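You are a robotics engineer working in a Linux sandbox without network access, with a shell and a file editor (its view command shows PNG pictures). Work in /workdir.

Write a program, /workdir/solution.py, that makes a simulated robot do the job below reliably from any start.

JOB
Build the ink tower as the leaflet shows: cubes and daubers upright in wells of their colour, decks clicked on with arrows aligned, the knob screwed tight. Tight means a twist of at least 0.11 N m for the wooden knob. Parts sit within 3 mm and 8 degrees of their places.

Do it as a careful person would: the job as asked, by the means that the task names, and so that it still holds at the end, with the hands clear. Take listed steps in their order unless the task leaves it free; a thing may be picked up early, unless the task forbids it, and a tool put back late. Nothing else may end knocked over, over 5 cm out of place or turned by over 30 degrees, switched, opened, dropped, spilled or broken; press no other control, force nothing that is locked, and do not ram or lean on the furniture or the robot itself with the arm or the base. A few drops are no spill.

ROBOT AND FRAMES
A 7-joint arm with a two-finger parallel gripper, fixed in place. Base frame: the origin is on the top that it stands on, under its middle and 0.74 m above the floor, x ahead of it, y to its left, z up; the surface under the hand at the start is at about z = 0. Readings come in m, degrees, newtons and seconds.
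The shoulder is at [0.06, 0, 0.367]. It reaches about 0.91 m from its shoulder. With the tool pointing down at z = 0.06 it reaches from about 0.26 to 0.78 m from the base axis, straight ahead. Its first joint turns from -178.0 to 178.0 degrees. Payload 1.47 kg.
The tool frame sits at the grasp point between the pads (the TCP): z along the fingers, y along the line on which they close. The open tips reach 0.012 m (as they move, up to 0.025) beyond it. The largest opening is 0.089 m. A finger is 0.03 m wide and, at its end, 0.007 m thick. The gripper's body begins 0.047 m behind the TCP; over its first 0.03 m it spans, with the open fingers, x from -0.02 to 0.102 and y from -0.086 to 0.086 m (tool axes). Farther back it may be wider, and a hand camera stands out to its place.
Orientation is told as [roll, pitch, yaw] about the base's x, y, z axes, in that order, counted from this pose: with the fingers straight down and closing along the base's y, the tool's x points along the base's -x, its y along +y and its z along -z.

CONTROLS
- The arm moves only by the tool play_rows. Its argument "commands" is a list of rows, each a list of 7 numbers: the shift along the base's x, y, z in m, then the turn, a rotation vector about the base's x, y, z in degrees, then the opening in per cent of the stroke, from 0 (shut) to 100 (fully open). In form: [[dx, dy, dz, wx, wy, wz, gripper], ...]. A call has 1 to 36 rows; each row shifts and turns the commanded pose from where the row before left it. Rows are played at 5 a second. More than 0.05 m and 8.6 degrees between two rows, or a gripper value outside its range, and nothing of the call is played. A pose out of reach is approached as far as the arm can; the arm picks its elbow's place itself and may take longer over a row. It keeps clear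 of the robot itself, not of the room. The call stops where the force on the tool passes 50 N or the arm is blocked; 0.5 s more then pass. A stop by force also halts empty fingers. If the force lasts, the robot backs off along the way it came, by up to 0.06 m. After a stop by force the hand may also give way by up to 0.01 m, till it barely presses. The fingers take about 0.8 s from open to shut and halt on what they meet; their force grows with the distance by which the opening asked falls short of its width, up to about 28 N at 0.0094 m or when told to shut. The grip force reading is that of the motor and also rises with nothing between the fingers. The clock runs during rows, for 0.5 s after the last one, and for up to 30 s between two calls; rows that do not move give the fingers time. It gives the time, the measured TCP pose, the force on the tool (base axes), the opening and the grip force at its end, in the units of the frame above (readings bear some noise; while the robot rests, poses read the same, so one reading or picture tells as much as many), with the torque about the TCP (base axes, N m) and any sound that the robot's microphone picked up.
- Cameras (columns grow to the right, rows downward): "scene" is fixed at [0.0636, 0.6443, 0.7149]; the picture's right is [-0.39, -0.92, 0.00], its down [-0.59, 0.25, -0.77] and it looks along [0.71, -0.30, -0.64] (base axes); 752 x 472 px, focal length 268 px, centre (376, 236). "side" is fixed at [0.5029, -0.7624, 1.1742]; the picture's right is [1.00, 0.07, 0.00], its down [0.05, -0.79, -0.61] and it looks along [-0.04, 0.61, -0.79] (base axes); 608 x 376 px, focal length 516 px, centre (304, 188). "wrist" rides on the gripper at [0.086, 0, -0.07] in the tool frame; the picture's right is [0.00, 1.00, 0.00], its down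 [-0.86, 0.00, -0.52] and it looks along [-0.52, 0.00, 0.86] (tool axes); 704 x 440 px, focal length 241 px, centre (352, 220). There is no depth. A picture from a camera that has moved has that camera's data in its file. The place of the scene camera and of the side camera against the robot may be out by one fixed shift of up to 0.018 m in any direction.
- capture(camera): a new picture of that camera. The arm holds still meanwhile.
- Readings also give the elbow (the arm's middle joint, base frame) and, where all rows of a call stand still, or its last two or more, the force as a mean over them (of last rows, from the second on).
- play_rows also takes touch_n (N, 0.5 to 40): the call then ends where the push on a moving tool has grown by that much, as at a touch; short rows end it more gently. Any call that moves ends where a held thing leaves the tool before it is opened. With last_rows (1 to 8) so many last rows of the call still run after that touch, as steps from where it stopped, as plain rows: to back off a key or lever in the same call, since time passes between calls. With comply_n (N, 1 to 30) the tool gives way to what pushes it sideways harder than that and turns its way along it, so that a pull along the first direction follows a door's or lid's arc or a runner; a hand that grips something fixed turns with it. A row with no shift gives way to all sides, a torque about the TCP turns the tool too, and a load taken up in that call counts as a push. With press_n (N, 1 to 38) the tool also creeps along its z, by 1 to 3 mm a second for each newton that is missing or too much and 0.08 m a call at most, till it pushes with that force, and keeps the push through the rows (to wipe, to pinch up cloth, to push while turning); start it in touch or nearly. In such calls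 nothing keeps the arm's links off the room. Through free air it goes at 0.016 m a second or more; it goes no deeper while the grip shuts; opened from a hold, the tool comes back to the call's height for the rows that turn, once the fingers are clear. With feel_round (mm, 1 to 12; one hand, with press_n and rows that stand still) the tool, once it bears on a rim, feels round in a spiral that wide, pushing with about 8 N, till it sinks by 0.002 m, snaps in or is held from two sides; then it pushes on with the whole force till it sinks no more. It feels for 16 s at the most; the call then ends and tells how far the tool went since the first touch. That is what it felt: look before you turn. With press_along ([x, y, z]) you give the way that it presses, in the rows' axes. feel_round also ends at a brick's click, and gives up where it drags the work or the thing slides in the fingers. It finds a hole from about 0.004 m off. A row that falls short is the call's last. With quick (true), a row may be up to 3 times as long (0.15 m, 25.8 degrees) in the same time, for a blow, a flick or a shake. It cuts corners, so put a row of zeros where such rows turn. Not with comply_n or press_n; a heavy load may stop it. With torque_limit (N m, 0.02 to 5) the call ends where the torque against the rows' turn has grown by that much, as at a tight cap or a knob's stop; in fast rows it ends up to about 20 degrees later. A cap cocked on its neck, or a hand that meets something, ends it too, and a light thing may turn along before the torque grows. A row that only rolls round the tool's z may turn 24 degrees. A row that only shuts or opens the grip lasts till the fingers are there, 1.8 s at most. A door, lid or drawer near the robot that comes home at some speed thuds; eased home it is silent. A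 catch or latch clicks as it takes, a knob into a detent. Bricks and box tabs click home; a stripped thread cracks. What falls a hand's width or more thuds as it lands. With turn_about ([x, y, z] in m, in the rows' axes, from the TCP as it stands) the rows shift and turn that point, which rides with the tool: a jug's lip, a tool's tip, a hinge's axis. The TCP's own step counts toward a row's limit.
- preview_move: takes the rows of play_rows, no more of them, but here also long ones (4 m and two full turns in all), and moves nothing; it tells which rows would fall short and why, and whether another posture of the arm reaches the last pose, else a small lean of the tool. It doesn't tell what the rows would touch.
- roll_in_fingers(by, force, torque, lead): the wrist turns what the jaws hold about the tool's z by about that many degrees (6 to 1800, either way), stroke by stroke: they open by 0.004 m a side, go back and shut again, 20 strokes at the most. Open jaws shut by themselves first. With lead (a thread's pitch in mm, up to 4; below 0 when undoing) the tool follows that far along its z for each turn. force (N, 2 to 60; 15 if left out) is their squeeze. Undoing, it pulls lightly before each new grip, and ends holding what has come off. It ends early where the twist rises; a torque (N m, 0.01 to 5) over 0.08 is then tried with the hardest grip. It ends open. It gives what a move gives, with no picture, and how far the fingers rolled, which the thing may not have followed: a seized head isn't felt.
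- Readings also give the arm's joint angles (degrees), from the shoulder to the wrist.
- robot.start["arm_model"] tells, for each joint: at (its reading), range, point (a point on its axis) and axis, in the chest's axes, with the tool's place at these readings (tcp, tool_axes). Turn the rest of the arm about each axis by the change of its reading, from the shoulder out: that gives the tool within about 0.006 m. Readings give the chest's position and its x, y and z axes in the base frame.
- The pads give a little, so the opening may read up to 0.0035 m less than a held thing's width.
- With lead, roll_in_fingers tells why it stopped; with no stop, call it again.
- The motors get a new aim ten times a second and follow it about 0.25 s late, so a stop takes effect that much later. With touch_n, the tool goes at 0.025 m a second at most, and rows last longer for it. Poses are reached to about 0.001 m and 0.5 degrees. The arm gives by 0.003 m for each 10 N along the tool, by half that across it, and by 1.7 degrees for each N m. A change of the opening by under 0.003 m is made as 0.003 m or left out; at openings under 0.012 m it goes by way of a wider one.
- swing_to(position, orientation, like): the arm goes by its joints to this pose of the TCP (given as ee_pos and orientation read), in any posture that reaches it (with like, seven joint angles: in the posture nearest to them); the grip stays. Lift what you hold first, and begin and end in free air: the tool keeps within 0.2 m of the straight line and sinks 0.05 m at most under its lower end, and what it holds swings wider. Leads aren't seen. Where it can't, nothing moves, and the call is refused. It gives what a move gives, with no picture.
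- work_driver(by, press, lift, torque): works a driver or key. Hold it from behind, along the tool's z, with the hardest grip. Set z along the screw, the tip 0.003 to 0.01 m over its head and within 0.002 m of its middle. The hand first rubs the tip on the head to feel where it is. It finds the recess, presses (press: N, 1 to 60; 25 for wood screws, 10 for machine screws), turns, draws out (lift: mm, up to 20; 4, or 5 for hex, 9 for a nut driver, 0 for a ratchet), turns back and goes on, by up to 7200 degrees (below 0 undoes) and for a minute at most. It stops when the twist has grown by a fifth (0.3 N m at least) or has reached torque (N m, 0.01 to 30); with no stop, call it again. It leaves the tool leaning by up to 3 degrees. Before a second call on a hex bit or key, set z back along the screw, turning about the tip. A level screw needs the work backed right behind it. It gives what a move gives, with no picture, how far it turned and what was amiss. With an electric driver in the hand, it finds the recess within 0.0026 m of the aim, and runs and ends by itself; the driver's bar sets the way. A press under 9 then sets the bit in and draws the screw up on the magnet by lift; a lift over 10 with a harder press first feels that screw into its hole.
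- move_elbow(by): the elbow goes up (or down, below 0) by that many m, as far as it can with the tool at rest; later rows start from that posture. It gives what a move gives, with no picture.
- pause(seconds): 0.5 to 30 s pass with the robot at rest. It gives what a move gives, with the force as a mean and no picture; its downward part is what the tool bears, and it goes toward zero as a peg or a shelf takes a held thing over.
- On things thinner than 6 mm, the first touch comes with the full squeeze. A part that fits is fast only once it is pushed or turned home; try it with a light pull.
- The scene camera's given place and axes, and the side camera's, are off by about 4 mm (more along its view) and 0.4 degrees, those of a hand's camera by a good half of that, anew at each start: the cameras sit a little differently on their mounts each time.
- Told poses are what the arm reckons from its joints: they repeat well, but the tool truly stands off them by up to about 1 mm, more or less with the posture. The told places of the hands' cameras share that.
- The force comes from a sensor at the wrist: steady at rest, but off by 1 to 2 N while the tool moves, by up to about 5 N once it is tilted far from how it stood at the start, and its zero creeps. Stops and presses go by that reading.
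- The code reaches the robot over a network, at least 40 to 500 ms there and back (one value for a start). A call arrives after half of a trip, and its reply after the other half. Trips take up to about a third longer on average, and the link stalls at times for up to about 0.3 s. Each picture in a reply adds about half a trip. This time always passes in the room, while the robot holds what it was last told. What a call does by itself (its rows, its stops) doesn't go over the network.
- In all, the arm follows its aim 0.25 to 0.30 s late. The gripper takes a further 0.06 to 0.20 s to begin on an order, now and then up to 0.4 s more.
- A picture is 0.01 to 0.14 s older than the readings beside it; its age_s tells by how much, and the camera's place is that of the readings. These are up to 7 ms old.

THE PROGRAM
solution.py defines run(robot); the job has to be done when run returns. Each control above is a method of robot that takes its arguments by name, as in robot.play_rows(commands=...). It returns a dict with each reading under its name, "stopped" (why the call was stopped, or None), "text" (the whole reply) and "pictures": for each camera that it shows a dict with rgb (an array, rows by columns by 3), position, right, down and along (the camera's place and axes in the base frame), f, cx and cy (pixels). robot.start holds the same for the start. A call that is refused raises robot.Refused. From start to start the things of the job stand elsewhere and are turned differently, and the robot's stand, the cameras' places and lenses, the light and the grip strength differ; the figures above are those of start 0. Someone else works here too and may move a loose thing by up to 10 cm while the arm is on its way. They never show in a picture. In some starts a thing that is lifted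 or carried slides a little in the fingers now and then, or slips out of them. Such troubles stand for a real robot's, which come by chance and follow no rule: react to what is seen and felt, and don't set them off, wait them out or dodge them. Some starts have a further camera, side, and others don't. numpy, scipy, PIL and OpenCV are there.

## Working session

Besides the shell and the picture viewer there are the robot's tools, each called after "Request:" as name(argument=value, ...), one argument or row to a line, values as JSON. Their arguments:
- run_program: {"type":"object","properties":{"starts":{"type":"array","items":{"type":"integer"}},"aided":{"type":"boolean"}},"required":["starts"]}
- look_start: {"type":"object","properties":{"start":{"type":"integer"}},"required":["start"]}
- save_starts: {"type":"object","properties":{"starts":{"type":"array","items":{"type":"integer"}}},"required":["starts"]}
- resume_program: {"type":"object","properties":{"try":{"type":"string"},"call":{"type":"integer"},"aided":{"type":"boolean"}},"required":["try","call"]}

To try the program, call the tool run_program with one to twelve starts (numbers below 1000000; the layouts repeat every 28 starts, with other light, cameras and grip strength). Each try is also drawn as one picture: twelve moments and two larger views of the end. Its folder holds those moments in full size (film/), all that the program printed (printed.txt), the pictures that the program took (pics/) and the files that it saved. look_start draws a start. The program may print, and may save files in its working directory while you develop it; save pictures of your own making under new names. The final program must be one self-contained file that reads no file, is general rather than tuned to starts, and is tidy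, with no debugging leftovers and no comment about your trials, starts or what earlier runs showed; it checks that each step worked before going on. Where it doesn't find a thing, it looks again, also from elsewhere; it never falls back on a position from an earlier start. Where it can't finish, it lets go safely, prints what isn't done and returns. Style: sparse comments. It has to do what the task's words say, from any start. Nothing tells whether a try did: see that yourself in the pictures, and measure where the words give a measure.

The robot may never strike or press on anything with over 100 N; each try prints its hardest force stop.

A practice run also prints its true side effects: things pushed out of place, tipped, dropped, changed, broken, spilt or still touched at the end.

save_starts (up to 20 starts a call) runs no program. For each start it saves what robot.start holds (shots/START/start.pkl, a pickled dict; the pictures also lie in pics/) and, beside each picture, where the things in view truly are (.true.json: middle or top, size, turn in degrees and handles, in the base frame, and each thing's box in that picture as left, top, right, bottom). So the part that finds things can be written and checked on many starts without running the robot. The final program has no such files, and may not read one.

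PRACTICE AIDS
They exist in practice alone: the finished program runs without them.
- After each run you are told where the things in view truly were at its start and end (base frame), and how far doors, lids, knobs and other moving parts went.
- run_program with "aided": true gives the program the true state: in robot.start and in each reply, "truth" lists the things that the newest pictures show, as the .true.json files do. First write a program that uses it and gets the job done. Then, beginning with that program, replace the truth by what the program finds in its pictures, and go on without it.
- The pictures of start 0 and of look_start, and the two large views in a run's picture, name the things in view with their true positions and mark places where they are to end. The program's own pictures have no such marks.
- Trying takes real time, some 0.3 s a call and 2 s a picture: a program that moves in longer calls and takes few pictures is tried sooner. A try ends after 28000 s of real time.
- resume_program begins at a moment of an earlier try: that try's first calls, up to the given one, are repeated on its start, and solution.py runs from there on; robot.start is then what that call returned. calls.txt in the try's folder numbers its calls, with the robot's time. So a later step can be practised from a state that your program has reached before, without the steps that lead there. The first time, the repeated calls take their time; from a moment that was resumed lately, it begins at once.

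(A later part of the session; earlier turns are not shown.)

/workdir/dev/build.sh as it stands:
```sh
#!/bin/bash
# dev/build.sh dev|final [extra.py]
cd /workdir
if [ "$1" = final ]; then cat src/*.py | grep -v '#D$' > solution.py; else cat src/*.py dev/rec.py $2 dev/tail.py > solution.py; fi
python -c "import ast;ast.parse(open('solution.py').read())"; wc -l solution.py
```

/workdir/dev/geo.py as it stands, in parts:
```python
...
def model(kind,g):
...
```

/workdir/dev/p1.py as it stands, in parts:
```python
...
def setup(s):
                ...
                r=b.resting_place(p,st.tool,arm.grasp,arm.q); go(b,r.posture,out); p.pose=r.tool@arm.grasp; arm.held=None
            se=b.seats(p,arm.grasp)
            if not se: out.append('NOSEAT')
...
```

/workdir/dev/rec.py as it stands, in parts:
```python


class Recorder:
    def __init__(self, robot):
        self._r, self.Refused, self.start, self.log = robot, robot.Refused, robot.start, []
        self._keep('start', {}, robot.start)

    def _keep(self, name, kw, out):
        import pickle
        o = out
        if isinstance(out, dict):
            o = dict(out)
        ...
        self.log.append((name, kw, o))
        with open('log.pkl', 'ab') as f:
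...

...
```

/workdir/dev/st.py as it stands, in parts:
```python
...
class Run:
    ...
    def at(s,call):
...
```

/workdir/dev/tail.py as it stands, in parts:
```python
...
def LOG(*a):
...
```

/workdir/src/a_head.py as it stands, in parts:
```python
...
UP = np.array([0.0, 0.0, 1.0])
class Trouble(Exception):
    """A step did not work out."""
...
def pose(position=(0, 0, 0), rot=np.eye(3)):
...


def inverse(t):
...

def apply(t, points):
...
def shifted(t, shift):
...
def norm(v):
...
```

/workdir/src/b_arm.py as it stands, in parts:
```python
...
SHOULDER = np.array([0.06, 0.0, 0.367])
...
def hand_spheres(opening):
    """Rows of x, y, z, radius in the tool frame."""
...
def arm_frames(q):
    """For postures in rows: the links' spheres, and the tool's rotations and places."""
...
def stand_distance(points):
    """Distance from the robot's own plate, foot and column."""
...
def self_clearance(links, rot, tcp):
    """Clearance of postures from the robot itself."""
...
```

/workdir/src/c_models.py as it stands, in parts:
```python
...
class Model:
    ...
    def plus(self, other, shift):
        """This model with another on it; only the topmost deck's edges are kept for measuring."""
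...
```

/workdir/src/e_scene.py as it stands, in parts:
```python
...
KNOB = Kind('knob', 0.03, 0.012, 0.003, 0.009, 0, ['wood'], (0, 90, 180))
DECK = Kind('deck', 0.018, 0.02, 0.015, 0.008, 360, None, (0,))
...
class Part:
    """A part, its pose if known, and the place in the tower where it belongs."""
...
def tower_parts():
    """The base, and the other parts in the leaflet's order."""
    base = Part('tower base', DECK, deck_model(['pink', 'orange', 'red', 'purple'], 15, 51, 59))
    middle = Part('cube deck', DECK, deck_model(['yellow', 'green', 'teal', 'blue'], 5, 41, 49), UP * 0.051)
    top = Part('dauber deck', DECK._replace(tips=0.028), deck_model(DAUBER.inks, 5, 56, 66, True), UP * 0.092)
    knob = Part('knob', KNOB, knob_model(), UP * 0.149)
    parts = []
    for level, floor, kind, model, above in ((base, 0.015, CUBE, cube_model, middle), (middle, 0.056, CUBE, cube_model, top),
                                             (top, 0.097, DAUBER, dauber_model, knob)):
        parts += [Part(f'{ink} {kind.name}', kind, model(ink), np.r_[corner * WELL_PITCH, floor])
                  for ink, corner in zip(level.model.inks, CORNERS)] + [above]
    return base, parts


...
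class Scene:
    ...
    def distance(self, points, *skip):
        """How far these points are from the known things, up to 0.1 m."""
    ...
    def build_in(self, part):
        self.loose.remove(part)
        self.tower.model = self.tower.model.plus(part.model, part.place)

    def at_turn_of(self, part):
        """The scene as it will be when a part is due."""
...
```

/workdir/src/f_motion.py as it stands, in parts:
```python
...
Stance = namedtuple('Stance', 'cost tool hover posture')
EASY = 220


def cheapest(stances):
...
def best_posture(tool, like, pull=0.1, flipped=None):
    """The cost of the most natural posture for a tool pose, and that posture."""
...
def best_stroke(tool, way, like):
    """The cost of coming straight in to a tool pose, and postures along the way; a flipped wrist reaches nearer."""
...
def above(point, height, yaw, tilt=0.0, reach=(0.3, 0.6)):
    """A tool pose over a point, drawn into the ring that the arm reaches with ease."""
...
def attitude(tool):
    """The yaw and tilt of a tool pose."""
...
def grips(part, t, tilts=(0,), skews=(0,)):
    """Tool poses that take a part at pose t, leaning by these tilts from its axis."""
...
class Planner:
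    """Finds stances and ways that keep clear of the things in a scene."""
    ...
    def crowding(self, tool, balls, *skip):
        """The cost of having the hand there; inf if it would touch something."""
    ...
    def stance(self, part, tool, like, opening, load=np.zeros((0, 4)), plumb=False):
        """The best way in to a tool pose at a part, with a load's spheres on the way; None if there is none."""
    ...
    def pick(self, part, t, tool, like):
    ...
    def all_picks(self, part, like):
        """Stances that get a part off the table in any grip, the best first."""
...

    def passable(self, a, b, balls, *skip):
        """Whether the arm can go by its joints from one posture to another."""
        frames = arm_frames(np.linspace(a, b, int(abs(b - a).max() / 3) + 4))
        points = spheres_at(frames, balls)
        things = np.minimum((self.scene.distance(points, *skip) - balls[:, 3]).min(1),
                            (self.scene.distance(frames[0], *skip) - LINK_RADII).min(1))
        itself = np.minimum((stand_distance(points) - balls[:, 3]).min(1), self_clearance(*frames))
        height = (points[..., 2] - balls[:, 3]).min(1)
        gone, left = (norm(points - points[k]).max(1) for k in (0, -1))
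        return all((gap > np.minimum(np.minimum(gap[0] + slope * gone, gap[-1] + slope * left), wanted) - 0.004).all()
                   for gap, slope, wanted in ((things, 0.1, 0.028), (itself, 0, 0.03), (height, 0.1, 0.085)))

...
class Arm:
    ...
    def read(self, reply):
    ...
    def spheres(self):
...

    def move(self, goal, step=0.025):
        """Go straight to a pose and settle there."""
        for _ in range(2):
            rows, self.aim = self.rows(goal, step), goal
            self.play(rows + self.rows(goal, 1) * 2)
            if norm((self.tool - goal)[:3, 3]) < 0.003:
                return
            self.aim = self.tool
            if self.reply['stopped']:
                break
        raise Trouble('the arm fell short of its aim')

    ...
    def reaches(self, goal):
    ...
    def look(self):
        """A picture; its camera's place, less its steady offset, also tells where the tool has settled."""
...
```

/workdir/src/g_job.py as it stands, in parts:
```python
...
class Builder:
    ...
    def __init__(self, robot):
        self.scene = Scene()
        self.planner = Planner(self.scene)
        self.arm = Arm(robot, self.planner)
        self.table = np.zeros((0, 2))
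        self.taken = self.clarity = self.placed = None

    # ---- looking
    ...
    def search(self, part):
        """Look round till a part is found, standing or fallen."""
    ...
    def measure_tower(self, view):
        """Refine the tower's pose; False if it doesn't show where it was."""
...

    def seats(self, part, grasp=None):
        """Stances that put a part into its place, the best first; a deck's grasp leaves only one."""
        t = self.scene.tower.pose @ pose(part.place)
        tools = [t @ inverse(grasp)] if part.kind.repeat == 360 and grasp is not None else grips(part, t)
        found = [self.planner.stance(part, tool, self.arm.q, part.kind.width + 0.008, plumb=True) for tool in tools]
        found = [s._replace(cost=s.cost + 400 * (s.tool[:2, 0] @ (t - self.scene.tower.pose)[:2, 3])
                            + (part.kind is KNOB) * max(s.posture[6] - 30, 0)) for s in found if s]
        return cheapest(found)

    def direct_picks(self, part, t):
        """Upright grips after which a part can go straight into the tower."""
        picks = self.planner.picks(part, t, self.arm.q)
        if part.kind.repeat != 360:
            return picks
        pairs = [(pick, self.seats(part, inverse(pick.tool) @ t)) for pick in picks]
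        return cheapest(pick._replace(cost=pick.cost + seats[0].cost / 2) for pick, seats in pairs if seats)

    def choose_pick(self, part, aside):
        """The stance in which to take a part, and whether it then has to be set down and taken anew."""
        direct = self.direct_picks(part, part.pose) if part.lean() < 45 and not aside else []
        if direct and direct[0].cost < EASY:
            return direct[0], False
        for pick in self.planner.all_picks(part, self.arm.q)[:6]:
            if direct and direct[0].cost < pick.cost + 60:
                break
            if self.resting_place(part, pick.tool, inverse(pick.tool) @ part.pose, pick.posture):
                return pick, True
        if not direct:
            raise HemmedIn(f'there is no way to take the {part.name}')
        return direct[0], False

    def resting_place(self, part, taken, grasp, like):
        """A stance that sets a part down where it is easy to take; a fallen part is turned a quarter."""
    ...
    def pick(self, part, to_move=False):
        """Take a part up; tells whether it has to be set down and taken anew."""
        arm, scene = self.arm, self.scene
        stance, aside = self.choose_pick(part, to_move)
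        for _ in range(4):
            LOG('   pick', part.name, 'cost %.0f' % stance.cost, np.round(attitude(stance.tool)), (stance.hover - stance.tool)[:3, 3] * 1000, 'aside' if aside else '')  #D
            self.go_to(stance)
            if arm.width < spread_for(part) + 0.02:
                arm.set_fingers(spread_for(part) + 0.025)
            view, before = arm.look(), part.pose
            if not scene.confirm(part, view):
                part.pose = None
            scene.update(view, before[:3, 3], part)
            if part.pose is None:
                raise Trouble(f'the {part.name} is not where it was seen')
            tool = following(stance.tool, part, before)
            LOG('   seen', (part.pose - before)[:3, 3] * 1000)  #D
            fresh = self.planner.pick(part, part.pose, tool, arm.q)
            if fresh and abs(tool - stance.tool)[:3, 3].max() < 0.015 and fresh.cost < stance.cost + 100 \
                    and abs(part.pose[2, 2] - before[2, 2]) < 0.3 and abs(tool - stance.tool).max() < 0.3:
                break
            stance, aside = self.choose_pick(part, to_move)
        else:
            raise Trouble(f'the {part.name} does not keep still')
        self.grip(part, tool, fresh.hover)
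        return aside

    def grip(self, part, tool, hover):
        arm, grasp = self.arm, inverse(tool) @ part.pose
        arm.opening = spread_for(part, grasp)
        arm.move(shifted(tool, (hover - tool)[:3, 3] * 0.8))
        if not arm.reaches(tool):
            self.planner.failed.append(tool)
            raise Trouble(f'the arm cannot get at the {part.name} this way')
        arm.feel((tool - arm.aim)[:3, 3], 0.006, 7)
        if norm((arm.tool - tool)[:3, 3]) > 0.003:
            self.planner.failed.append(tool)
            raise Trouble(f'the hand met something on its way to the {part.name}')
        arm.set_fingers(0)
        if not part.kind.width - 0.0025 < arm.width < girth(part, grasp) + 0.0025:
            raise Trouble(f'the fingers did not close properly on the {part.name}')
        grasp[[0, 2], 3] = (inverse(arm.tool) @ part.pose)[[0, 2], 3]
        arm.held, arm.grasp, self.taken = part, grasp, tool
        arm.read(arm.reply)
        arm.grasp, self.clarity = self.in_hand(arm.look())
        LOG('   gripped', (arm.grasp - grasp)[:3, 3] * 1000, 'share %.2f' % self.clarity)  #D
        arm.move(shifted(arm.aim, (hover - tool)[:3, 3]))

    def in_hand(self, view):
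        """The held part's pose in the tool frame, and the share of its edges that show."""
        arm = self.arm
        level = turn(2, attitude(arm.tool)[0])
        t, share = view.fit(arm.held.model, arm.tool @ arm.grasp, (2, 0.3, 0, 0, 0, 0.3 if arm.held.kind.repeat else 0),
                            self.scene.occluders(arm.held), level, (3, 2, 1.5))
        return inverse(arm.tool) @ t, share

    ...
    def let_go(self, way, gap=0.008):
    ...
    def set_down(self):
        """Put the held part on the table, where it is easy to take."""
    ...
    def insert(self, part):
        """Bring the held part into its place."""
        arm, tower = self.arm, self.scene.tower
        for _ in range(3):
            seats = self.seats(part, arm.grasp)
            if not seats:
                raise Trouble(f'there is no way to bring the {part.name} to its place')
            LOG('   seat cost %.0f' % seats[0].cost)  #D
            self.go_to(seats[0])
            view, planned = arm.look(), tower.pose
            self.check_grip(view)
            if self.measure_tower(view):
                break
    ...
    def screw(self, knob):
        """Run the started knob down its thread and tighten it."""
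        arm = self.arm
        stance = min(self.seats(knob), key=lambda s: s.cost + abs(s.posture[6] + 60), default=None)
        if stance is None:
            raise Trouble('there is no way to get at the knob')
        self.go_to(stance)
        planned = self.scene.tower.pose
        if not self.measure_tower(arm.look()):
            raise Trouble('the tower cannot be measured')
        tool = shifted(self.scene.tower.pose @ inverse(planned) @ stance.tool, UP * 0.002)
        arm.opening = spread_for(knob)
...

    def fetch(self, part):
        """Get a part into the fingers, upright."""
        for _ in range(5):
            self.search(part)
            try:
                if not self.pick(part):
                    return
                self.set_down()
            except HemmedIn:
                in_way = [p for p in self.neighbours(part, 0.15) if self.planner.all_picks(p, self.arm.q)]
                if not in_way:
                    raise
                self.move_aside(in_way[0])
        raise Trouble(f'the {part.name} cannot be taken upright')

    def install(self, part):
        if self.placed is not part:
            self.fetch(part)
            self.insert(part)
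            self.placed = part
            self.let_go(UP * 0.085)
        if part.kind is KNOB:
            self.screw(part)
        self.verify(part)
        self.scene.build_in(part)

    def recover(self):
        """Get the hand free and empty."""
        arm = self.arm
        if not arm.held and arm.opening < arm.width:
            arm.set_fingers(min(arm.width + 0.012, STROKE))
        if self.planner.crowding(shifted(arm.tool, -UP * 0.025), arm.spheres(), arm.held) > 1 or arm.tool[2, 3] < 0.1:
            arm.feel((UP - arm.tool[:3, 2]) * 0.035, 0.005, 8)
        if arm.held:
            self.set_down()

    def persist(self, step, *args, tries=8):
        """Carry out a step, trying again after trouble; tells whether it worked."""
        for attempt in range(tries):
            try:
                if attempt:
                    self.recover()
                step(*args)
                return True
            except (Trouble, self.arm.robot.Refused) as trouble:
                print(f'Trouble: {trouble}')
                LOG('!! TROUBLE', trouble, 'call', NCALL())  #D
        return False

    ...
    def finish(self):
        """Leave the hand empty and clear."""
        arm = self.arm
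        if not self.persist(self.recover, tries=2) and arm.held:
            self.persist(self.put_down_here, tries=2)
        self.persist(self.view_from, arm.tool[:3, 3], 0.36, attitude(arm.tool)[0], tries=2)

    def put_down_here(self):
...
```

```bash
cd /workdir/dev; export OMP_NUM_THREADS=1 OPENBLAS_NUM_THREADS=1; cat > q1.py <<'E'
from st import *
r=Run('014')
b,v=r.at(42)
part=b.arm.held
t=b.scene.tower.pose@pose(part.place)
for tool in grips(part,t):
    print(np.round(attitude(tool)), best_stroke(tool,UP*.09,b.arm.q))
    q=b.arm.q
    for z,pull in ((.09,.1),(.045,1.5),(0,1.5)):
        c,q2=best_posture(shifted(tool,UP*z),q,pull,True); print('   ',z,c,None if q2 is None else (q2.round(),self_clearance(*arm_frames(q2[None]))))
        if q2 is not None: q=q2
E
python q1.py
```

```text
[-27.  -0.] (np.float64(141.9098281367022), array([[  13.78,    4.38,  -45.84,  150.44, -173.  ,  -26.68,  -11.28],
       [ -21.65,   12.21,  -10.16,  150.3 , -172.99,  -17.8 ,  -11.3 ],
       [ -28.62,   21.74,   -3.15,  148.78, -172.99,   -9.59,  -11.5 ]]))
    0.09 119.37424546625117 (array([  14.,    4.,  -46.,  150., -173.,  -27.,  -11.]), array([0.04]))
    0.045 65.97843713589583 (array([ -22.,   12.,  -10.,  150., -173.,  -18.,  -11.]), array([0.04]))
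    0 95.44749552440942 (array([ -29.,   22.,   -3.,  149., -173.,  -10.,  -12.]), array([0.02]))
[63. -0.] (np.float64(142.4488183278405), array([[  13.78,    4.38,  -45.84,  150.44, -173.  ,  -26.68, -101.28],
       [ -21.65,   12.21,  -10.16,  150.3 , -172.99,  -17.8 , -101.3 ],
       [ -28.62,   21.74,   -3.15,  148.78, -172.99,   -9.59, -101.5 ]]))
    0.09 119.3742454662513 (array([  14.,    4.,  -46.,  150., -173.,  -27., -101.]), array([0.1]))
    0.045 65.97843713589583 (array([ -22.,   12.,  -10.,  150., -173.,  -18., -101.]), array([0.09]))
    0 55.48143667123881 (array([ -29.,   22.,   -3.,  149., -173.,  -10., -102.]), array([0.07]))
[-207.    0.] (np.float64(140.22638959481088), array([[  13.78,    4.38,  -45.84,  150.44, -173.  ,  -26.68,  168.72],
       [ -19.69,   12.27,  -12.7 ,  150.37, -171.23,  -17.84,  166.5 ],
       [ -28.4 ,   21.72,   -3.94,  148.85, -171.23,   -9.58,  166.25]]))
    0.09 133.0992454662513 (array([  14.,    4.,  -46.,  150., -173.,  -27.,  169.]), array([0.1]))
    0.045 80.46807015836924 (array([ -20.,   12.,  -13.,  150., -171.,  -18.,  166.]), array([0.09]))
    0 67.10123125058766 (array([ -28.,   22.,   -4.,  149., -171.,  -10.,  166.]), array([0.08]))
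[-117.    0.] (np.float64(128.04881832784048), array([[  13.78,    4.38,  -45.84,  150.44, -173.  ,  -26.68,   78.72],
       [ -21.65,   12.21,  -10.16,  150.3 , -172.99,  -17.8 ,   78.7 ],
       [ -28.62,   21.74,   -3.15,  148.78, -172.99,   -9.59,   78.5 ]]))
    0.09 119.3742454662513 (array([  14.,    4.,  -46.,  150., -173.,  -27.,   79.]), array([0.1]))
    0.045 65.97843713589583 (array([ -22.,   12.,  -10.,  150., -173.,  -18.,   79.]), array([0.09]))
    0 55.48143667123878 (array([ -29.,   22.,   -3.,  149., -173.,  -10.,   78.]), array([0.08]))
```

```bash
cd /workdir; python - <<'E'
p='src/f_motion.py'; s=open(p).read()
s=s.replace("EASY = 220\n","EASY = 220\nEASY_SEAT = 175\n")
s=s.replace('''    def passable(self, a, b, balls, *skip):''','''    def seats(self, part, like, grasp=None):
        """Stances that put a part into its place, the best first; a deck's grasp leaves only one."""
        t = self.scene.tower.pose @ pose(part.place)
        tools = [t @ inverse(grasp)] if part.kind.repeat == 360 and grasp is not None else grips(part, t)
        found = filter(None, (self.stance(part, tool, like, part.kind.width + 0.008, plumb=True) for tool in tools))
        return cheapest(s._replace(cost=s.cost + 400 * (s.tool[:2, 0] @ (t - self.scene.tower.pose)[:2, 3])
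                                   + (part.kind is KNOB) * max(s.posture[6] - 30, 0)) for s in found)

    def hardest_seat(self, shift=np.zeros(3), enough=np.inf):
        """The cost of the hardest place that is still to be filled, if the tower were shifted."""
        hardest, like = 0.0, best_posture(above(self.scene.tower.pose[:3, 3], 0.2, 180), np.zeros(7))[1]
        for part in self.scene.loose:
            scene = self.scene.at_turn_of(part)
            scene.tower.pose, scene.loose = shifted(scene.tower.pose, shift), []
            hardest = max(hardest, min((s.cost for s in Planner(scene).seats(part, like)), default=np.inf))
            if hardest >= enough:
                break
        return hardest

    def slides_freely(self, shift):
        """Whether the tower can be shifted just above the table."""
        tower = self.scene.tower
        rim = apply(tower.pose, tower.spheres()[:, :3])
        points = rim + np.linspace(0, 1, 16)[:, None, None] * shift
        gap = np.minimum(self.scene.distance(points, tower), stand_distance(points)).min(1)
        return (gap > min(gap[0] - 0.001, 0.012)).all()

    def tower_shifts(self):
        """Free shifts that bring the tower to where it is easier to build on, the shortest first."""
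        grid = np.stack(np.meshgrid(*[np.arange(-0.16, 0.161, 0.01)] * 2, [0]), -1).reshape(-1, 3)
        out = norm((self.scene.tower.pose[:3, 3] + grid - SHOULDER)[:, :2])
        grid = grid[(out > 0.28) & (out < 0.58) & (norm(grid) > 0.015)]
        wanted, tried = max(min(self.hardest_seat() - 40, 2 * EASY), 0), []
        for shift in grid[np.argsort(norm(grid))]:
            if len(tried) < 20 and all(norm(shift - other) > 0.025 for other in tried) and self.slides_freely(shift):
                tried.append(shift)
                if self.hardest_seat(shift, wanted) < wanted:
                    yield shift

    def passable(self, a, b, balls, *skip):''')
open(p,'w').write(s)
p='src/g_job.py'; s=open(p).read()
old=s[s.index('    def seats(self'):s.index('    def direct_picks')]
s=s.replace(old,'')
s=s.replace("self.seats(part, inverse(pick.tool) @ t)","self.planner.seats(part, self.arm.q, inverse(pick.tool) @ t)")
s=s.replace("self.seats(part, arm.grasp)","self.planner.seats(part, arm.q, arm.grasp)")
s=s.replace("self.seats(knob)","self.planner.seats(knob, arm.q)")
open(p,'w').write(s)
p='src/e_scene.py'; s=open(p).read()
s=s.replace("base = Part('tower base', DECK, ","base = Part('tower base', DECK._replace(tips=0.03, lowest=0.025), ")
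s=s.replace("""        self.loose.remove(part)
        self.tower.model = self.tower.model.plus(part.model, part.place)
""","""        tower, free = self.tower, part.place[2] + 0.024
        self.loose.remove(part)
        tower.model, tower.kind = tower.model.plus(part.model, part.place), tower.kind._replace(tips=free, lowest=free)
""")
open(p,'w').write(s)
E
sed -i 's/b.seats(p,arm.grasp)/b.planner.seats(p,arm.q,arm.grasp)/' dev/p1.py
cd dev; export OMP_NUM_THREADS=1 OPENBLAS_NUM_THREADS=1; cat > p3.py <<'E'
from p1 import *
rng=np.random.default_rng(int(sys.argv[1]))
for s in map(int,sys.argv[2:]):
    b=setup(s); sc=b.scene; T=sc.tower; t0=T.pose; line=[]; tt=time.time()
    for k in range(4):
        if k:
            for _ in range(100):
                a=rng.uniform(0,6.28); T.pose=shifted(t0,rng.uniform(.06,.1)*np.array([np.cos(a),np.sin(a),0]))
                pts=apply(T.pose,T.spheres()[:,:3])
                if sc.distance(pts,T).min()>.012 and stand_distance(pts+UP*.07).min()>.012: break
            else: continue
        h=b.planner.hardest_seat(); o='r%.2f:%.0f'%(norm((T.pose[:3,3]-SHOULDER)[:2]),h)
        if h>EASY_SEAT:
            sh=next(b.planner.tower_shifts(),None)
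            o+=' NONE' if sh is None else '->%.0fmm:%.0f'%(norm(sh)*1000,b.planner.hardest_seat(sh))
            pk=b.planner.all_picks(T,b.arm.q); o+=' NOPICK' if not pk else ' p%.0f@%.0f%s'%(pk[0].cost,attitude(pk[0].tool)[1],'F' if abs(pk[0].posture[4])>90 else '')
        line.append(o)
    print(s,'%.0fs'%(time.time()-tt),' | '.join(line),flush=True)
E
(python p3.py 1 $(seq 0 2 27) > /tmp/a.txt 2>&1 &) ; timeout 560 python p3.py 2 $(seq 1 2 27) > /tmp/b.txt 2>&1; sleep 15; cat /tmp/a.txt /tmp/b.txt
```

```text
0 21s r0.30:95 | r0.21:233->73mm:90 p53@-15 | r0.27:101 | r0.35:90
2 32s r0.33:92 | r0.24:264->41mm:95 p34@-0 | r0.26:234->28mm:92 p13@-0 | r0.31:92
4 32s r0.24:326->45mm:95 p37@-0 | r0.30:90 | r0.24:336->50mm:93 p40@-0 | r0.23:inf->60mm:94 p47@-0
6 11s r0.34:89 | r0.37:88 | r0.37:88 | r0.30:89
8 11s r0.36:89 | r0.38:89 | r0.35:89 | r0.44:88
10 55s r0.23:252->60mm:87 p60@-0 | r0.20:253->103mm:90 p58@-15 | r0.23:243->81mm:88 p60@-0 | r0.18:287->117mm:89 p79@-15
12 10s r0.32:88 | r0.34:85 | r0.33:85 | r0.26:120
14 23s r0.33:91 | r0.36:91 | r0.26:191->22mm:92 p15@-0 | r0.37:91
16 9s r0.28:91 | r0.31:93 | r0.36:91 | r0.26:131
18 10s r0.41:104 | r0.36:103 | r0.34:101 | r0.34:104
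1 10s r0.39:92 | r0.32:93 | r0.45:92 | r0.42:92
3 42s r0.28:101 | r0.23:296->50mm:101 p41@-0 | r0.19:215->89mm:100 p43@-15 | r0.20:218->85mm:100 p43@-15
5 30s r0.31:91 | r0.26:108 | r0.24:265->41mm:91 p25@-0 | r0.22:283->63mm:91 p63@-15
7 23s r0.33:90 | r0.25:228->28mm:91 p32@-0 | r0.35:91 | r0.36:90
9 9s r0.36:100 | r0.35:107 | r0.36:103 | r0.28:103
11 21s r0.24:232->45mm:87 p47@-0 | r0.29:87 | r0.32:92 | r0.31:88
13 10s r0.42:90 | r0.38:90 | r0.35:90 | r0.41:90
15 10s r0.45:83 | r0.46:83 | r0.46:83 | r0.41:84
17 10s r0.33:92 | r0.33:92 | r0.27:109 | r0.37:91
19 20s r0.30:91 | r0.31:91 | r0.25:243->40mm:91 p14@-0 | r0.27:103
21 10s r0.31:93 | r0.36:93 | r0.36:92 | r0.28:92
23 10s r0.41:85 | r0.49:83 | r0.36:90 | r0.42:89
25 10s r0.39:88 | r0.46:88 | r0.38:99 | r0.49:88
27 10s r0.31:105 | r0.35:98 | r0.29:105 | r0.31:106
```

```bash
cd /workdir; python - <<'E'
p='src/g_job.py'; s=open(p).read()
s=s.replace("        self.taken = self.clarity = self.placed = None\n","        self.taken = self.clarity = self.placed = self.site = None\n        self.upset = False\n")
s=s.replace('''        for pick in self.planner.all_picks(part, self.arm.q)[:6]:
            if direct and direct[0].cost < pick.cost + 60:
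                break
            if self.resting_place(part, pick.tool, inverse(pick.tool) @ part.pose, pick.posture):''','''        for pick in self.planner.all_picks(part, self.arm.q)[:6]:
            if direct and direct[0].cost < pick.cost + 60:
                break
            if part is self.scene.tower or self.resting_place(part, pick.tool, inverse(pick.tool) @ part.pose, pick.posture):''')
s=s.replace('''        self.grip(part, tool, fresh.hover)
        return aside
''','''        self.grip(part, tool, fresh.hover)
        if part is not scene.tower:
            arm.move(shifted(arm.aim, (fresh.hover - tool)[:3, 3]))
        return aside
''')
s=s.replace('''  #D
        arm.move(shifted(arm.aim, (hover - tool)[:3, 3]))

    def in_hand''','''  #D

    def in_hand''')
s=s.replace('''    def fetch(self, part):''','''    def site_tower(self):
        """Shift the tower, just clear of the table, if its places are hard to reach where it stands."""
        arm, planner, tower = self.arm, self.planner, self.scene.tower
        self.search(tower)
        if self.site is not None and norm(tower.pose[:3, 3] - self.site) < 0.01:
            return
        if planner.hardest_seat() > EASY_SEAT and next(planner.tower_shifts(), None) is not None:
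            self.pick(tower, to_move=True)
            grip, balls = arm.aim, hand_spheres(arm.width + 0.014)
            try:
                for shift in planner.tower_shifts():
                    if all(planner.crowding(shifted(grip, shift * k), balls, tower) < np.inf for k in (0.5, 1)) \\
                            and arm.reaches(shifted(grip, shift)):
                        LOG('   shift', shift * 1000)  #D
                        arm.move(shifted(grip, UP * 0.01), 0.005, slack=0.008)
                        arm.move(shifted(grip, UP * 0.01 + shift), 0.008, slack=0.008)
                        break
            finally:
                arm.move(shifted(arm.aim, UP * (grip - arm.aim)[2, 3]), 0.002)
                self.let_go(UP * 0.085, 0.014)
            if not self.measure_tower(arm.look()):
                raise Trouble('the tower cannot be measured')
        self.site = tower.pose[:3, 3]

    def fetch(self, part):''')
s=s.replace('''        if self.placed is not part:
            self.fetch(part)
''','''        if self.placed is not part:
            self.persist(self.site_tower, tries=2)
            self.recover()
            self.fetch(part)
''')
s=s.replace('''        """Get the hand free and empty."""
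        arm = self.arm
''','''        """After trouble, get the hand free and empty."""
        arm = self.arm
        if not self.upset:
            return
        if arm.held is self.scene.tower:
            self.put_down_here()
''')
s=s.replace('''        if arm.held:
            self.set_down()

    def persist''','''        if arm.held:
            self.set_down()
        self.upset = False

    def persist''')
s=s.replace('''        for attempt in range(tries):
            try:
                if attempt:
                    self.recover()
                step(*args)
                return True
            except (Trouble, self.arm.robot.Refused) as trouble:
''','''        for _ in range(tries):
            try:
                self.recover()
                step(*args)
                return True
            except (Trouble, self.arm.robot.Refused) as trouble:
                self.upset = True
''')
s=s.replace('''        if not self.persist(self.recover, tries=2) and arm.held:
            self.persist(self.put_down_here, tries=2)
''','''        if not self.persist(self.recover, tries=2) and arm.held:
            self.upset = False
            self.persist(self.put_down_here, tries=1)
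''')
open(p,'w').write(s)
p='src/f_motion.py'; s=open(p).read()
s=s.replace("def move(self, goal, step=0.025):","def move(self, goal, step=0.025, slack=0.003):")
s=s.replace("if norm((self.tool - goal)[:3, 3]) < 0.003:\n                return","if norm((self.tool - goal)[:3, 3]) < slack:\n                return")
open(p,'w').write(s)
E
dev/build.sh dev; cat src/d_vision.py
```

```text
1773 solution.py
# ---------------------------------------------------------------- pictures

def features(rgb):
    """Two colour contrasts and a little of the brightness."""
    r, g, b = np.moveaxis(np.asarray(rgb, np.float32), -1, 0)
    total = r + g + b + 90
    return np.stack([1.6 * (r - g) / total, (r + g - 2 * b) / (2 * total), 0.14 * np.log(total)], -1)


def hue_of(rgb):
    r, g, b = np.moveaxis(np.asarray(rgb, float), -1, 0)
    return np.degrees(np.arctan2(3 ** 0.5 * (g - b), 2 * r - g - b))


def chroma(rgb):
    return (rgb - np.mean(rgb, -1, keepdims=True)) / (np.max(rgb, -1, keepdims=True) + 5)


def blur(image, sigma):
    return cv2.GaussianBlur(image, (0, 0), sigma)


def sample(image, pixels):
    at = (pixels - 0.5).astype(np.float32)
    return cv2.remap(image, at[..., 0], at[..., 1], cv2.INTER_LINEAR, borderMode=cv2.BORDER_REPLICATE)


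class View:
    """A picture from the hand with its camera's pose, its lighting, and what the hand hides in it."""

    def __init__(self, picture, tool, correction=np.eye(4), opening=STROKE):
        self.told = tool @ CAMERA_MOUNT
        self.camera = self.told @ correction
        self.f, self.centre = picture['f'], np.array([picture['cx'], picture['cy']])
        self.rgb = picture['rgb'].astype(np.float32)
        self.size = np.array(self.rgb.shape[1::-1])
        self.hand = [(hand_model(opening), tool)]
        self.measure_light()

    def measure_light(self):
        """The table top is the reference for colour and brightness."""
        small = cv2.resize(self.rgb, tuple(self.size // 4), interpolation=cv2.INTER_AREA)
        pixels = np.stack(np.meshgrid(*(np.arange(n) * 4 + 2.0 for n in self.size // 4)), -1)
        near = norm(self.ground(pixels)[..., :2] - (0.2, 0)) < 0.8
        value, hue = small.max(-1), hue_of(small)
        vivid = 1 - small.min(-1) / (value + 1)
        tan = near & (hue > 22) & (hue < 68) & (vivid > 0.13) & (vivid < 0.52) & (value > 80)
        if tan.sum() < 100:
            tan = value >= np.median(value)
        unclipped = tan & (value < 250)
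        typical = np.median(small[unclipped if unclipped.sum() > 200 else tan], 0)
        balance = typical / COLOURS['table']
        self.balance = balance / balance.mean()
        off = norm((features(small) - features(typical))[..., :2])
        weight = np.float32(tan & (off < np.where(value < 250, 0.035, 0.07)))[..., None] + 1e-9
        local = blur(small * weight, 5) + 0.02 * blur(small * weight, 20) + 1e-4 * typical
        local /= (blur(weight, 5) + 0.02 * blur(weight, 20) + 1e-4)[..., None]
        self.table = cv2.resize(local.astype(np.float32), tuple(self.size))
        self.contrast = features(self.rgb) - features(self.table)
        hidden = self.cast([], pixels.reshape(-1, 2))[2].reshape(value.shape) == 'hand'
        self.free = cv2.resize((~hidden).astype(np.float32), tuple(self.size))

    def lit(self, colours, pixel):
        """How model colours should look near a pixel."""
        table = sample(self.table, np.reshape(pixel, (1, 1, 2)))[0, 0]
        gain = self.balance * table[2] / self.balance[2] / COLOURS['table'][2]
        return np.minimum(np.asarray(colours) * gain, 255), table

    def project(self, points):
        c = apply(inverse(self.camera), points)
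        return c[..., :2] / np.maximum(c[..., 2:], 1e-3) * self.f + self.centre, c[..., 2]

    def rays(self, pixels):
        flat = (pixels - self.centre) / self.f
        return flat @ self.camera[:3, :2].T + self.camera[:3, 2]

    def ground(self, pixels, height=0.0):
        rays = self.rays(pixels)
        return self.camera[:3, 3] + rays * (height - self.camera[2, 3]) / np.minimum(rays[..., 2:], -1e-3)

    def inside(self, pixels, margin=0):
        return ((pixels > margin) & (pixels < self.size - margin)).all(-1)

    def cast(self, bodies, pixels):
        """Depth, colour, colour name and body number of what lies at these pixels."""
        rays = self.rays(pixels)
        unit = rays / norm(rays)[:, None]
        depth, colour = np.full(len(rays), np.inf), np.tile(np.float32(COLOURS['table']), (len(rays), 1))
        name, owner = np.full(len(rays), 'table', 'U6'), np.full(len(rays), -1)
        for k, (model, t) in enumerate(bodies + self.hand):
            towards = apply(t, model.centre) - self.camera[:3, 3]
            near = np.flatnonzero(towards @ towards - (unit @ towards) ** 2 < model.radius ** 2)
            if not len(near):
                continue
            origin, local = apply(inverse(t), self.camera[:3, 3]), rays[near] @ t[:3, :3]
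            for solid in model.solids:
                enter, normal = solid.cast(origin, local)
                first = enter < depth[near]
                i = near[first]
                depth[i], owner[i], name[i] = enter[first], k, solid.name if k < len(bodies) else 'hand'
                colour[i] = solid.colour * (0.7 + 0.3 * normal[first] @ t[2, :3])[:, None]
        return depth, colour, name, owner

    def sees(self, model, t):
        """The share of a body's corners that lie in the open part of the picture."""
        box = np.where(np.indices((2, 2, 2)).reshape(3, -1).T, model.high, model.low)
        pixels, depth = self.project(apply(t, box))
        return np.mean((depth > 0.03) * self.inside(pixels) * sample(self.free, pixels[None])[0])

    def seeds(self, model, others, count):
        """Places on the table where the picture shows the model's colours."""
        grid = np.stack(np.meshgrid(*(np.arange(n) * 2 + 1.0 for n in self.size // 2)), -1)
        rgb = cv2.resize(self.rgb, tuple(self.size // 2), interpolation=cv2.INTER_AREA) / self.balance
        hue, vivid = hue_of(rgb), (rgb.max(-1) - rgb.min(-1)) / (rgb.max(-1) + 30)
        differs = np.minimum(norm(sample(self.contrast, grid)[..., :2]) / 0.07, 1) ** 2
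        deck = len(model.inks) > 1
        height = model.solids[-1].high[2] if deck else 0.017
        scale = model.radius * self.f / max(self.camera[2, 3] - height, 0.1) / 2
        points = self.ground(grid, height)
        level = sample(self.free, grid) * (norm(points[..., :2] - SHOULDER[:2]) < 1)
        for ink in model.inks:
            width = 10 if ink in ('wood', 'orange', 'yellow') else 22
            like = np.exp(-(wrap(hue - hue_of(COLOURS[ink])) / width) ** 2) * np.minimum(vivid / 0.25, 1) * differs
            level *= blur(np.float32(like), max(0.8, scale * (0.4 if deck else 0.2))) ** (1 / len(model.inks))
        span = 2 * int(max(2, scale * 0.4)) + 1
        peaks = (level >= cv2.dilate(level, np.ones((span, span)))) & (level > (0.003 if deck else 0.08))
        order = np.argsort(-level[peaks])
        unclaimed = self.cast(others, grid[peaks][order])[3] < 0
        return points[peaks][order][unclaimed][:count]

    def paleness(self, points):
        """1 where the picture is white at these points, -1 where it shows bare table."""
        pixels, depth = self.project(points)
        seen = (depth > 0.05) * self.inside(pixels, 2) * (sample(self.free, pixels) > 0.99)
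        rgb, contrast = sample(self.rgb, pixels) / self.balance, sample(self.contrast, pixels)
        white = (rgb.min(-1) > 0.86 * rgb.max(-1)) & (contrast[..., 2] > -0.08)
        return seen * np.where(white, 1.0, -1.0 * (norm(contrast[..., :2]) < 0.03))

    def match(self, model, poses, reach=0.0, others=()):
        """The best of these poses, each slid over the picture by up to reach, with its score."""
        middle, depth = self.project(apply(poses[0], model.centre))
        if depth < 0.03 or not self.inside(middle, -20):
            return None, poses[0]
        size = model.radius * self.f / depth * norm(self.rays(middle)) ** 0.7
        step = max(1.0, size / (26 if len(model.inks) > 1 else 14))
        half, slide = int(size / step * 1.1) + 2, int(np.ceil(reach * self.f / depth / step))
        offsets = np.arange(-half - slide, half + slide + 1) * step
        grid = middle + np.stack(np.meshgrid(offsets, offsets), -1)
        inner = grid[slide:slide + 2 * half + 1, slide:slide + 2 * half + 1]
        valid = self.inside(grid) * np.float32(self.cast(list(others), grid.reshape(-1, 2))[0] > depth - model.radius * 0.5).reshape(grid.shape[:2])
        soft = 1.3 if len(poses) > 1 and len(model.inks) > 1 else 0.8
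        seen = blur(sample(blur(self.contrast, 0.4 * step), grid) * valid[..., None], soft * 0.8)
        best = None, poses[0]
        for t in poses:
            _, colour, _, owner = self.cast([(model, t)] + list(others), inner.reshape(-1, 2))
            mine = (owner == 0).reshape(inner.shape[:2])
            colour, table = self.lit(colour, middle)
            drawn = blur(np.float32((features(colour) - features(table)).reshape(*mine.shape, 3) * mine[..., None]), soft)
            area = cv2.dilate(np.float32(mine), np.ones((5, 5))) * np.float32(owner <= 0).reshape(mine.shape)
            energy = (drawn ** 2).sum(-1) * area
            shown = cv2.matchTemplate(valid, energy, cv2.TM_CCORR)
            both = cv2.matchTemplate(seen, drawn * area[..., None], cv2.TM_CCORR)
            score = 2 * both / (shown + cv2.matchTemplate((seen ** 2).sum(-1), area, cv2.TM_CCORR) + 1e-6)
            score[shown <= 0.4 * energy.sum()] = -1
            row, col = np.unravel_index(score.argmax(), score.shape)
            if score[row, col] > (-1 if best[0] is None else best[0]):
                centre = apply(t, model.centre)
                moved = self.ground(middle + step * np.array([col - slide, row - slide]), centre[2])
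                best = float(score[row, col]), shifted(t, moved - centre if slide else 0)
        return best

    def ink_at(self, model, t, others, choices):
        """Which of these inks a one-coloured part shows."""
        middle, depth = self.project(apply(t, model.centre))
        offsets = np.linspace(-1, 1, 31) * model.radius * self.f / depth
        grid = (middle + np.stack(np.meshgrid(offsets, offsets), -1)).reshape(-1, 2)
        _, _, name, owner = self.cast([(model, t)] + list(others), grid)
        grid = grid[(owner == 0) & (name == model.inks[0]) & self.inside(grid)]
        if len(grid) < 5:
            return None
        rgb = sample(self.rgb, grid[None])[0] / self.balance
        apart = norm(chroma(rgb) - chroma(COLOURS['table']))
        seen = rgb[apart >= np.median(apart)].mean(0)
        return min(choices, key=lambda ink: abs(wrap(hue_of(seen) - hue_of(COLOURS[ink]))) / 80
                   + abs(norm(chroma(seen)) - norm(chroma(COLOURS[ink]))))

    def outline(self, model, t, others):
        """Edge points of a model that should show, their normals and colour steps."""
        points = apply(t, model.edges[:, :3])
        pixels, depth = self.project(points)
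        along = self.project(points + 1e-4 * model.edges[:, 3:] @ t[:3, :3].T)[0] - pixels
        normal = along[:, ::-1] * (-1, 1) / (norm(along)[:, None] + 1e-9)
        bodies = [(model, t)] + list(others)
        i = np.flatnonzero(self.inside(pixels, 5) & (depth > 0.02))
        i = i[self.cast(bodies, pixels[i])[0] > depth[i] - 0.0007]
        sides = [self.cast(bodies, pixels[i] + s * normal[i]) for s in (-1.2, -0.15, 0.15, 1.2)]
        step = sides[3][1] - sides[0][1]
        keep = (sides[1][2] != sides[2][2]) & (sides[0][2] == sides[1][2]) & (sides[2][2] == sides[3][2])
        keep &= (sides[0][2] != 'hand') & (sides[3][2] != 'hand') & (norm(step) > 25)
        return model.edges[i[keep], :3], normal[i[keep]], step[keep]

    def find_edges(self, points, normal, step, reach):
        """The pixels near these points where the picture makes such a step, and which were found."""
        pixels = self.project(points)[0]
        offsets = np.arange(-reach - 1, reach + 1.01, 0.25)
        profile = sample(self.rgb, pixels[:, None] + normal[:, None] * offsets[:, None]) / self.balance
        wanted = step - 0.7 * step.mean(1, keepdims=True)
        level = np.einsum('nsc,nc->ns', profile, wanted) / (step * wanted).sum(1, keepdims=True)
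        rise = level[:, 6:] - level[:, :-6]
        k = rise[:, 1:-1].argmax(1) + 1
        before, peak, after = (rise[np.arange(len(k)), k + d] for d in (-1, 0, 1))
        found = (peak >= before) & (peak >= after) & (peak > 0.2)
        shift = offsets[3:-3][k] + 0.125 * (before - after) / np.minimum(before - 2 * peak + after, -1e-6)
        return pixels + normal * (shift * found)[:, None], found

    def residuals(self, points, normal, target):
        """Pixel errors across the edges, and their gradients with the points."""
        pixels, depth = self.project(points)
        slope = np.c_[normal * self.f, -(normal * (pixels - self.centre)).sum(1)] / depth[:, None]
        return ((target - pixels) * normal).sum(1), slope @ self.camera[:3, :3].T

    def fit(self, model, guess, spread, others=(), axes=np.eye(3), reaches=(4, 3, 2, 1.5)):
        """Refine a pose; spread is its freedom in mm and degrees along and about the axes."""
        spread = np.maximum(np.r_[np.multiply(spread[:3], MM), np.radians(spread[3:])], 1e-7)
        pivot = pose(apply(guess, model.centre), axes)
        t, v, share = guess, np.zeros(6), 0.0
        for reach in reaches:
            local, normal, step = self.outline(model, t, others)
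            if len(local) < 10:
                return t, 0.0
            target, found = self.find_edges(apply(t, local), normal, step, reach)
            for _ in range(4):
                points = apply(t, local)
                error, slope = self.residuals(points, normal, target)
                jac = np.c_[slope @ axes, np.cross(points - apply(t, model.centre), slope) @ axes]
                weight = found / (1 + (error / (0.3 * reach)) ** 2)
                v += np.linalg.solve(jac.T * weight @ jac + np.diag(spread ** -2.0),
                                     jac.T @ (weight * error) - v / spread ** 2)
                t = pivot @ twist(v) @ inverse(pivot) @ guess
            share = np.mean(found & (abs(error) < 0.9))
        return t, share


def calibrate(views, model, t):
    """The hand camera's offset from its told pose, from several views of the tower base."""
    offset, drift = np.zeros(6), np.zeros((len(views), 3))
    spread = np.r_[0.003, 0.003, 0.006, np.radians([0.4] * 3), 1, 1, 1, [0.0002] * drift.size]
    for reach in (5, 4, 3, 2, 1.5, 1.5):
        rows, errors = [], []
        for k, view in enumerate(views):
            view.camera = shifted(view.told @ twist(offset), drift[k])
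            local, normal, step = view.outline(model, t, [])
            if len(local) < 10:
                continue
            points = apply(t, local)
            target, found = view.find_edges(points, normal, step, reach)
            error, slope = view.residuals(points, normal, target)
            axes, eye = view.camera[:3, :3], view.camera[:3, 3]
            jac = np.zeros((len(points), len(spread)))
            jac[:, :9] = np.c_[-slope @ axes, -np.cross(points - eye, slope) @ axes,
                               slope[:, :2], np.cross(points - t[:3, 3], slope)[:, 2]]
            jac[:, 9 + 3 * k:12 + 3 * k] = -slope
            weight = found / np.sqrt(1 + (error / (0.4 * reach)) ** 2)
            rows.append(jac * weight[:, None])
            errors.append(error * weight)
        rows.append(np.diag(1 / spread))
        errors.append(-np.r_[offset, 0, 0, 0, drift.ravel()] / spread)
        v = np.linalg.lstsq(np.vstack(rows), np.concatenate(errors), rcond=None)[0]
        offset, drift = offset + v[:6], drift + v[9:].reshape(-1, 3)
        t = pose(t[:3, 3] + (v[6], v[7], 0), turn(2, np.degrees(v[8])) @ t[:3, :3])
    return twist(offset), t
```

Request:
run_program(
  starts=[10],
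)

```text
start 10: the program ran to its end; ended at 851 s after 405 calls; force stops 0; side effects: none; picture: runs/015_start10/film.png
truly, at the start (base frame, m): tower base middle [0.286, 0.004, 0.03], turned -24.0 degrees; sealed pink cube middle [0.116, 0.33, 0.011], turned -28.0 degrees; sealed orange cube middle [0.721, -0.101, 0.011], turned 122.0 degrees; sealed red cube middle [0.063, 0.252, 0.011], turned -47.0 degrees; sealed purple cube middle [0.277, 0.406, 0.011], turned 122.0 degrees; sealed yellow cube middle [0.272, 0.538, 0.011], turned 21.0 degrees; sealed green cube middle [0.328, -0.234, 0.011], turned -135.0 degrees; sealed teal cube middle [0.293, 0.155, 0.011], turned -145.0 degrees; sealed blue cube middle [0.376, -0.143, 0.011], turned 140.0 degrees; pink dauber middle [0.684, 0.042, 0.02], turned -70.0 degrees; red dauber middle [0.389, 0.184, 0.02], turned -21.0 degrees; green dauber middle [0.409, 0.218, 0.02], turned -29.0 degrees; blue dauber middle [0.073, 0.443, 0.02], turned -132.0 degrees; cube deck middle [0.248, 0.299, 0.025], turned 130.0 degrees; dauber deck middle [0.532, -0.024, 0.033], turned -141.0 degrees; wooden knob middle [0.695, -0.044, 0.015], turned 176.0 degrees
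truly, at the end (base frame, m): tower base middle [0.346, 0.004, 0.03], turned -23.0 degrees; sealed pink cube middle [0.308, -0.011, 0.026], turned 66.0 degrees; sealed orange cube middle [0.362, -0.033, 0.026], turned 67.0 degrees; sealed red cube middle [0.385, 0.02, 0.026], turned 67.0 degrees; sealed purple cube middle [0.331, 0.042, 0.026], turned 67.0 degrees; sealed yellow cube middle [0.309, -0.01, 0.067], turned 157.0 degrees; sealed green cube middle [0.362, -0.034, 0.067], turned -113.0 degrees; sealed teal cube middle [0.385, 0.02, 0.067], turned -23.0 degrees; sealed blue cube middle [0.331, 0.043, 0.067], turned 157.0 degrees; pink dauber middle [0.309, -0.011, 0.117], turned -33.0 degrees; red dauber middle [0.362, -0.034, 0.117], turned 16.0 degrees; green dauber middle [0.385, 0.019, 0.117], turned 38.0 degrees; blue dauber middle [0.332, 0.042, 0.117], turned -155.0 degrees; cube deck middle [0.346, 0.004, 0.076], turned -23.0 degrees; dauber deck middle [0.346, 0.004, 0.125], turned -23.0 degrees; wooden knob middle [0.346, 0.004, 0.164], turned -117.0 degrees
Trouble: there is no clear way
Trouble: there is no clear way
The tower is built and its knob is tight.
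```

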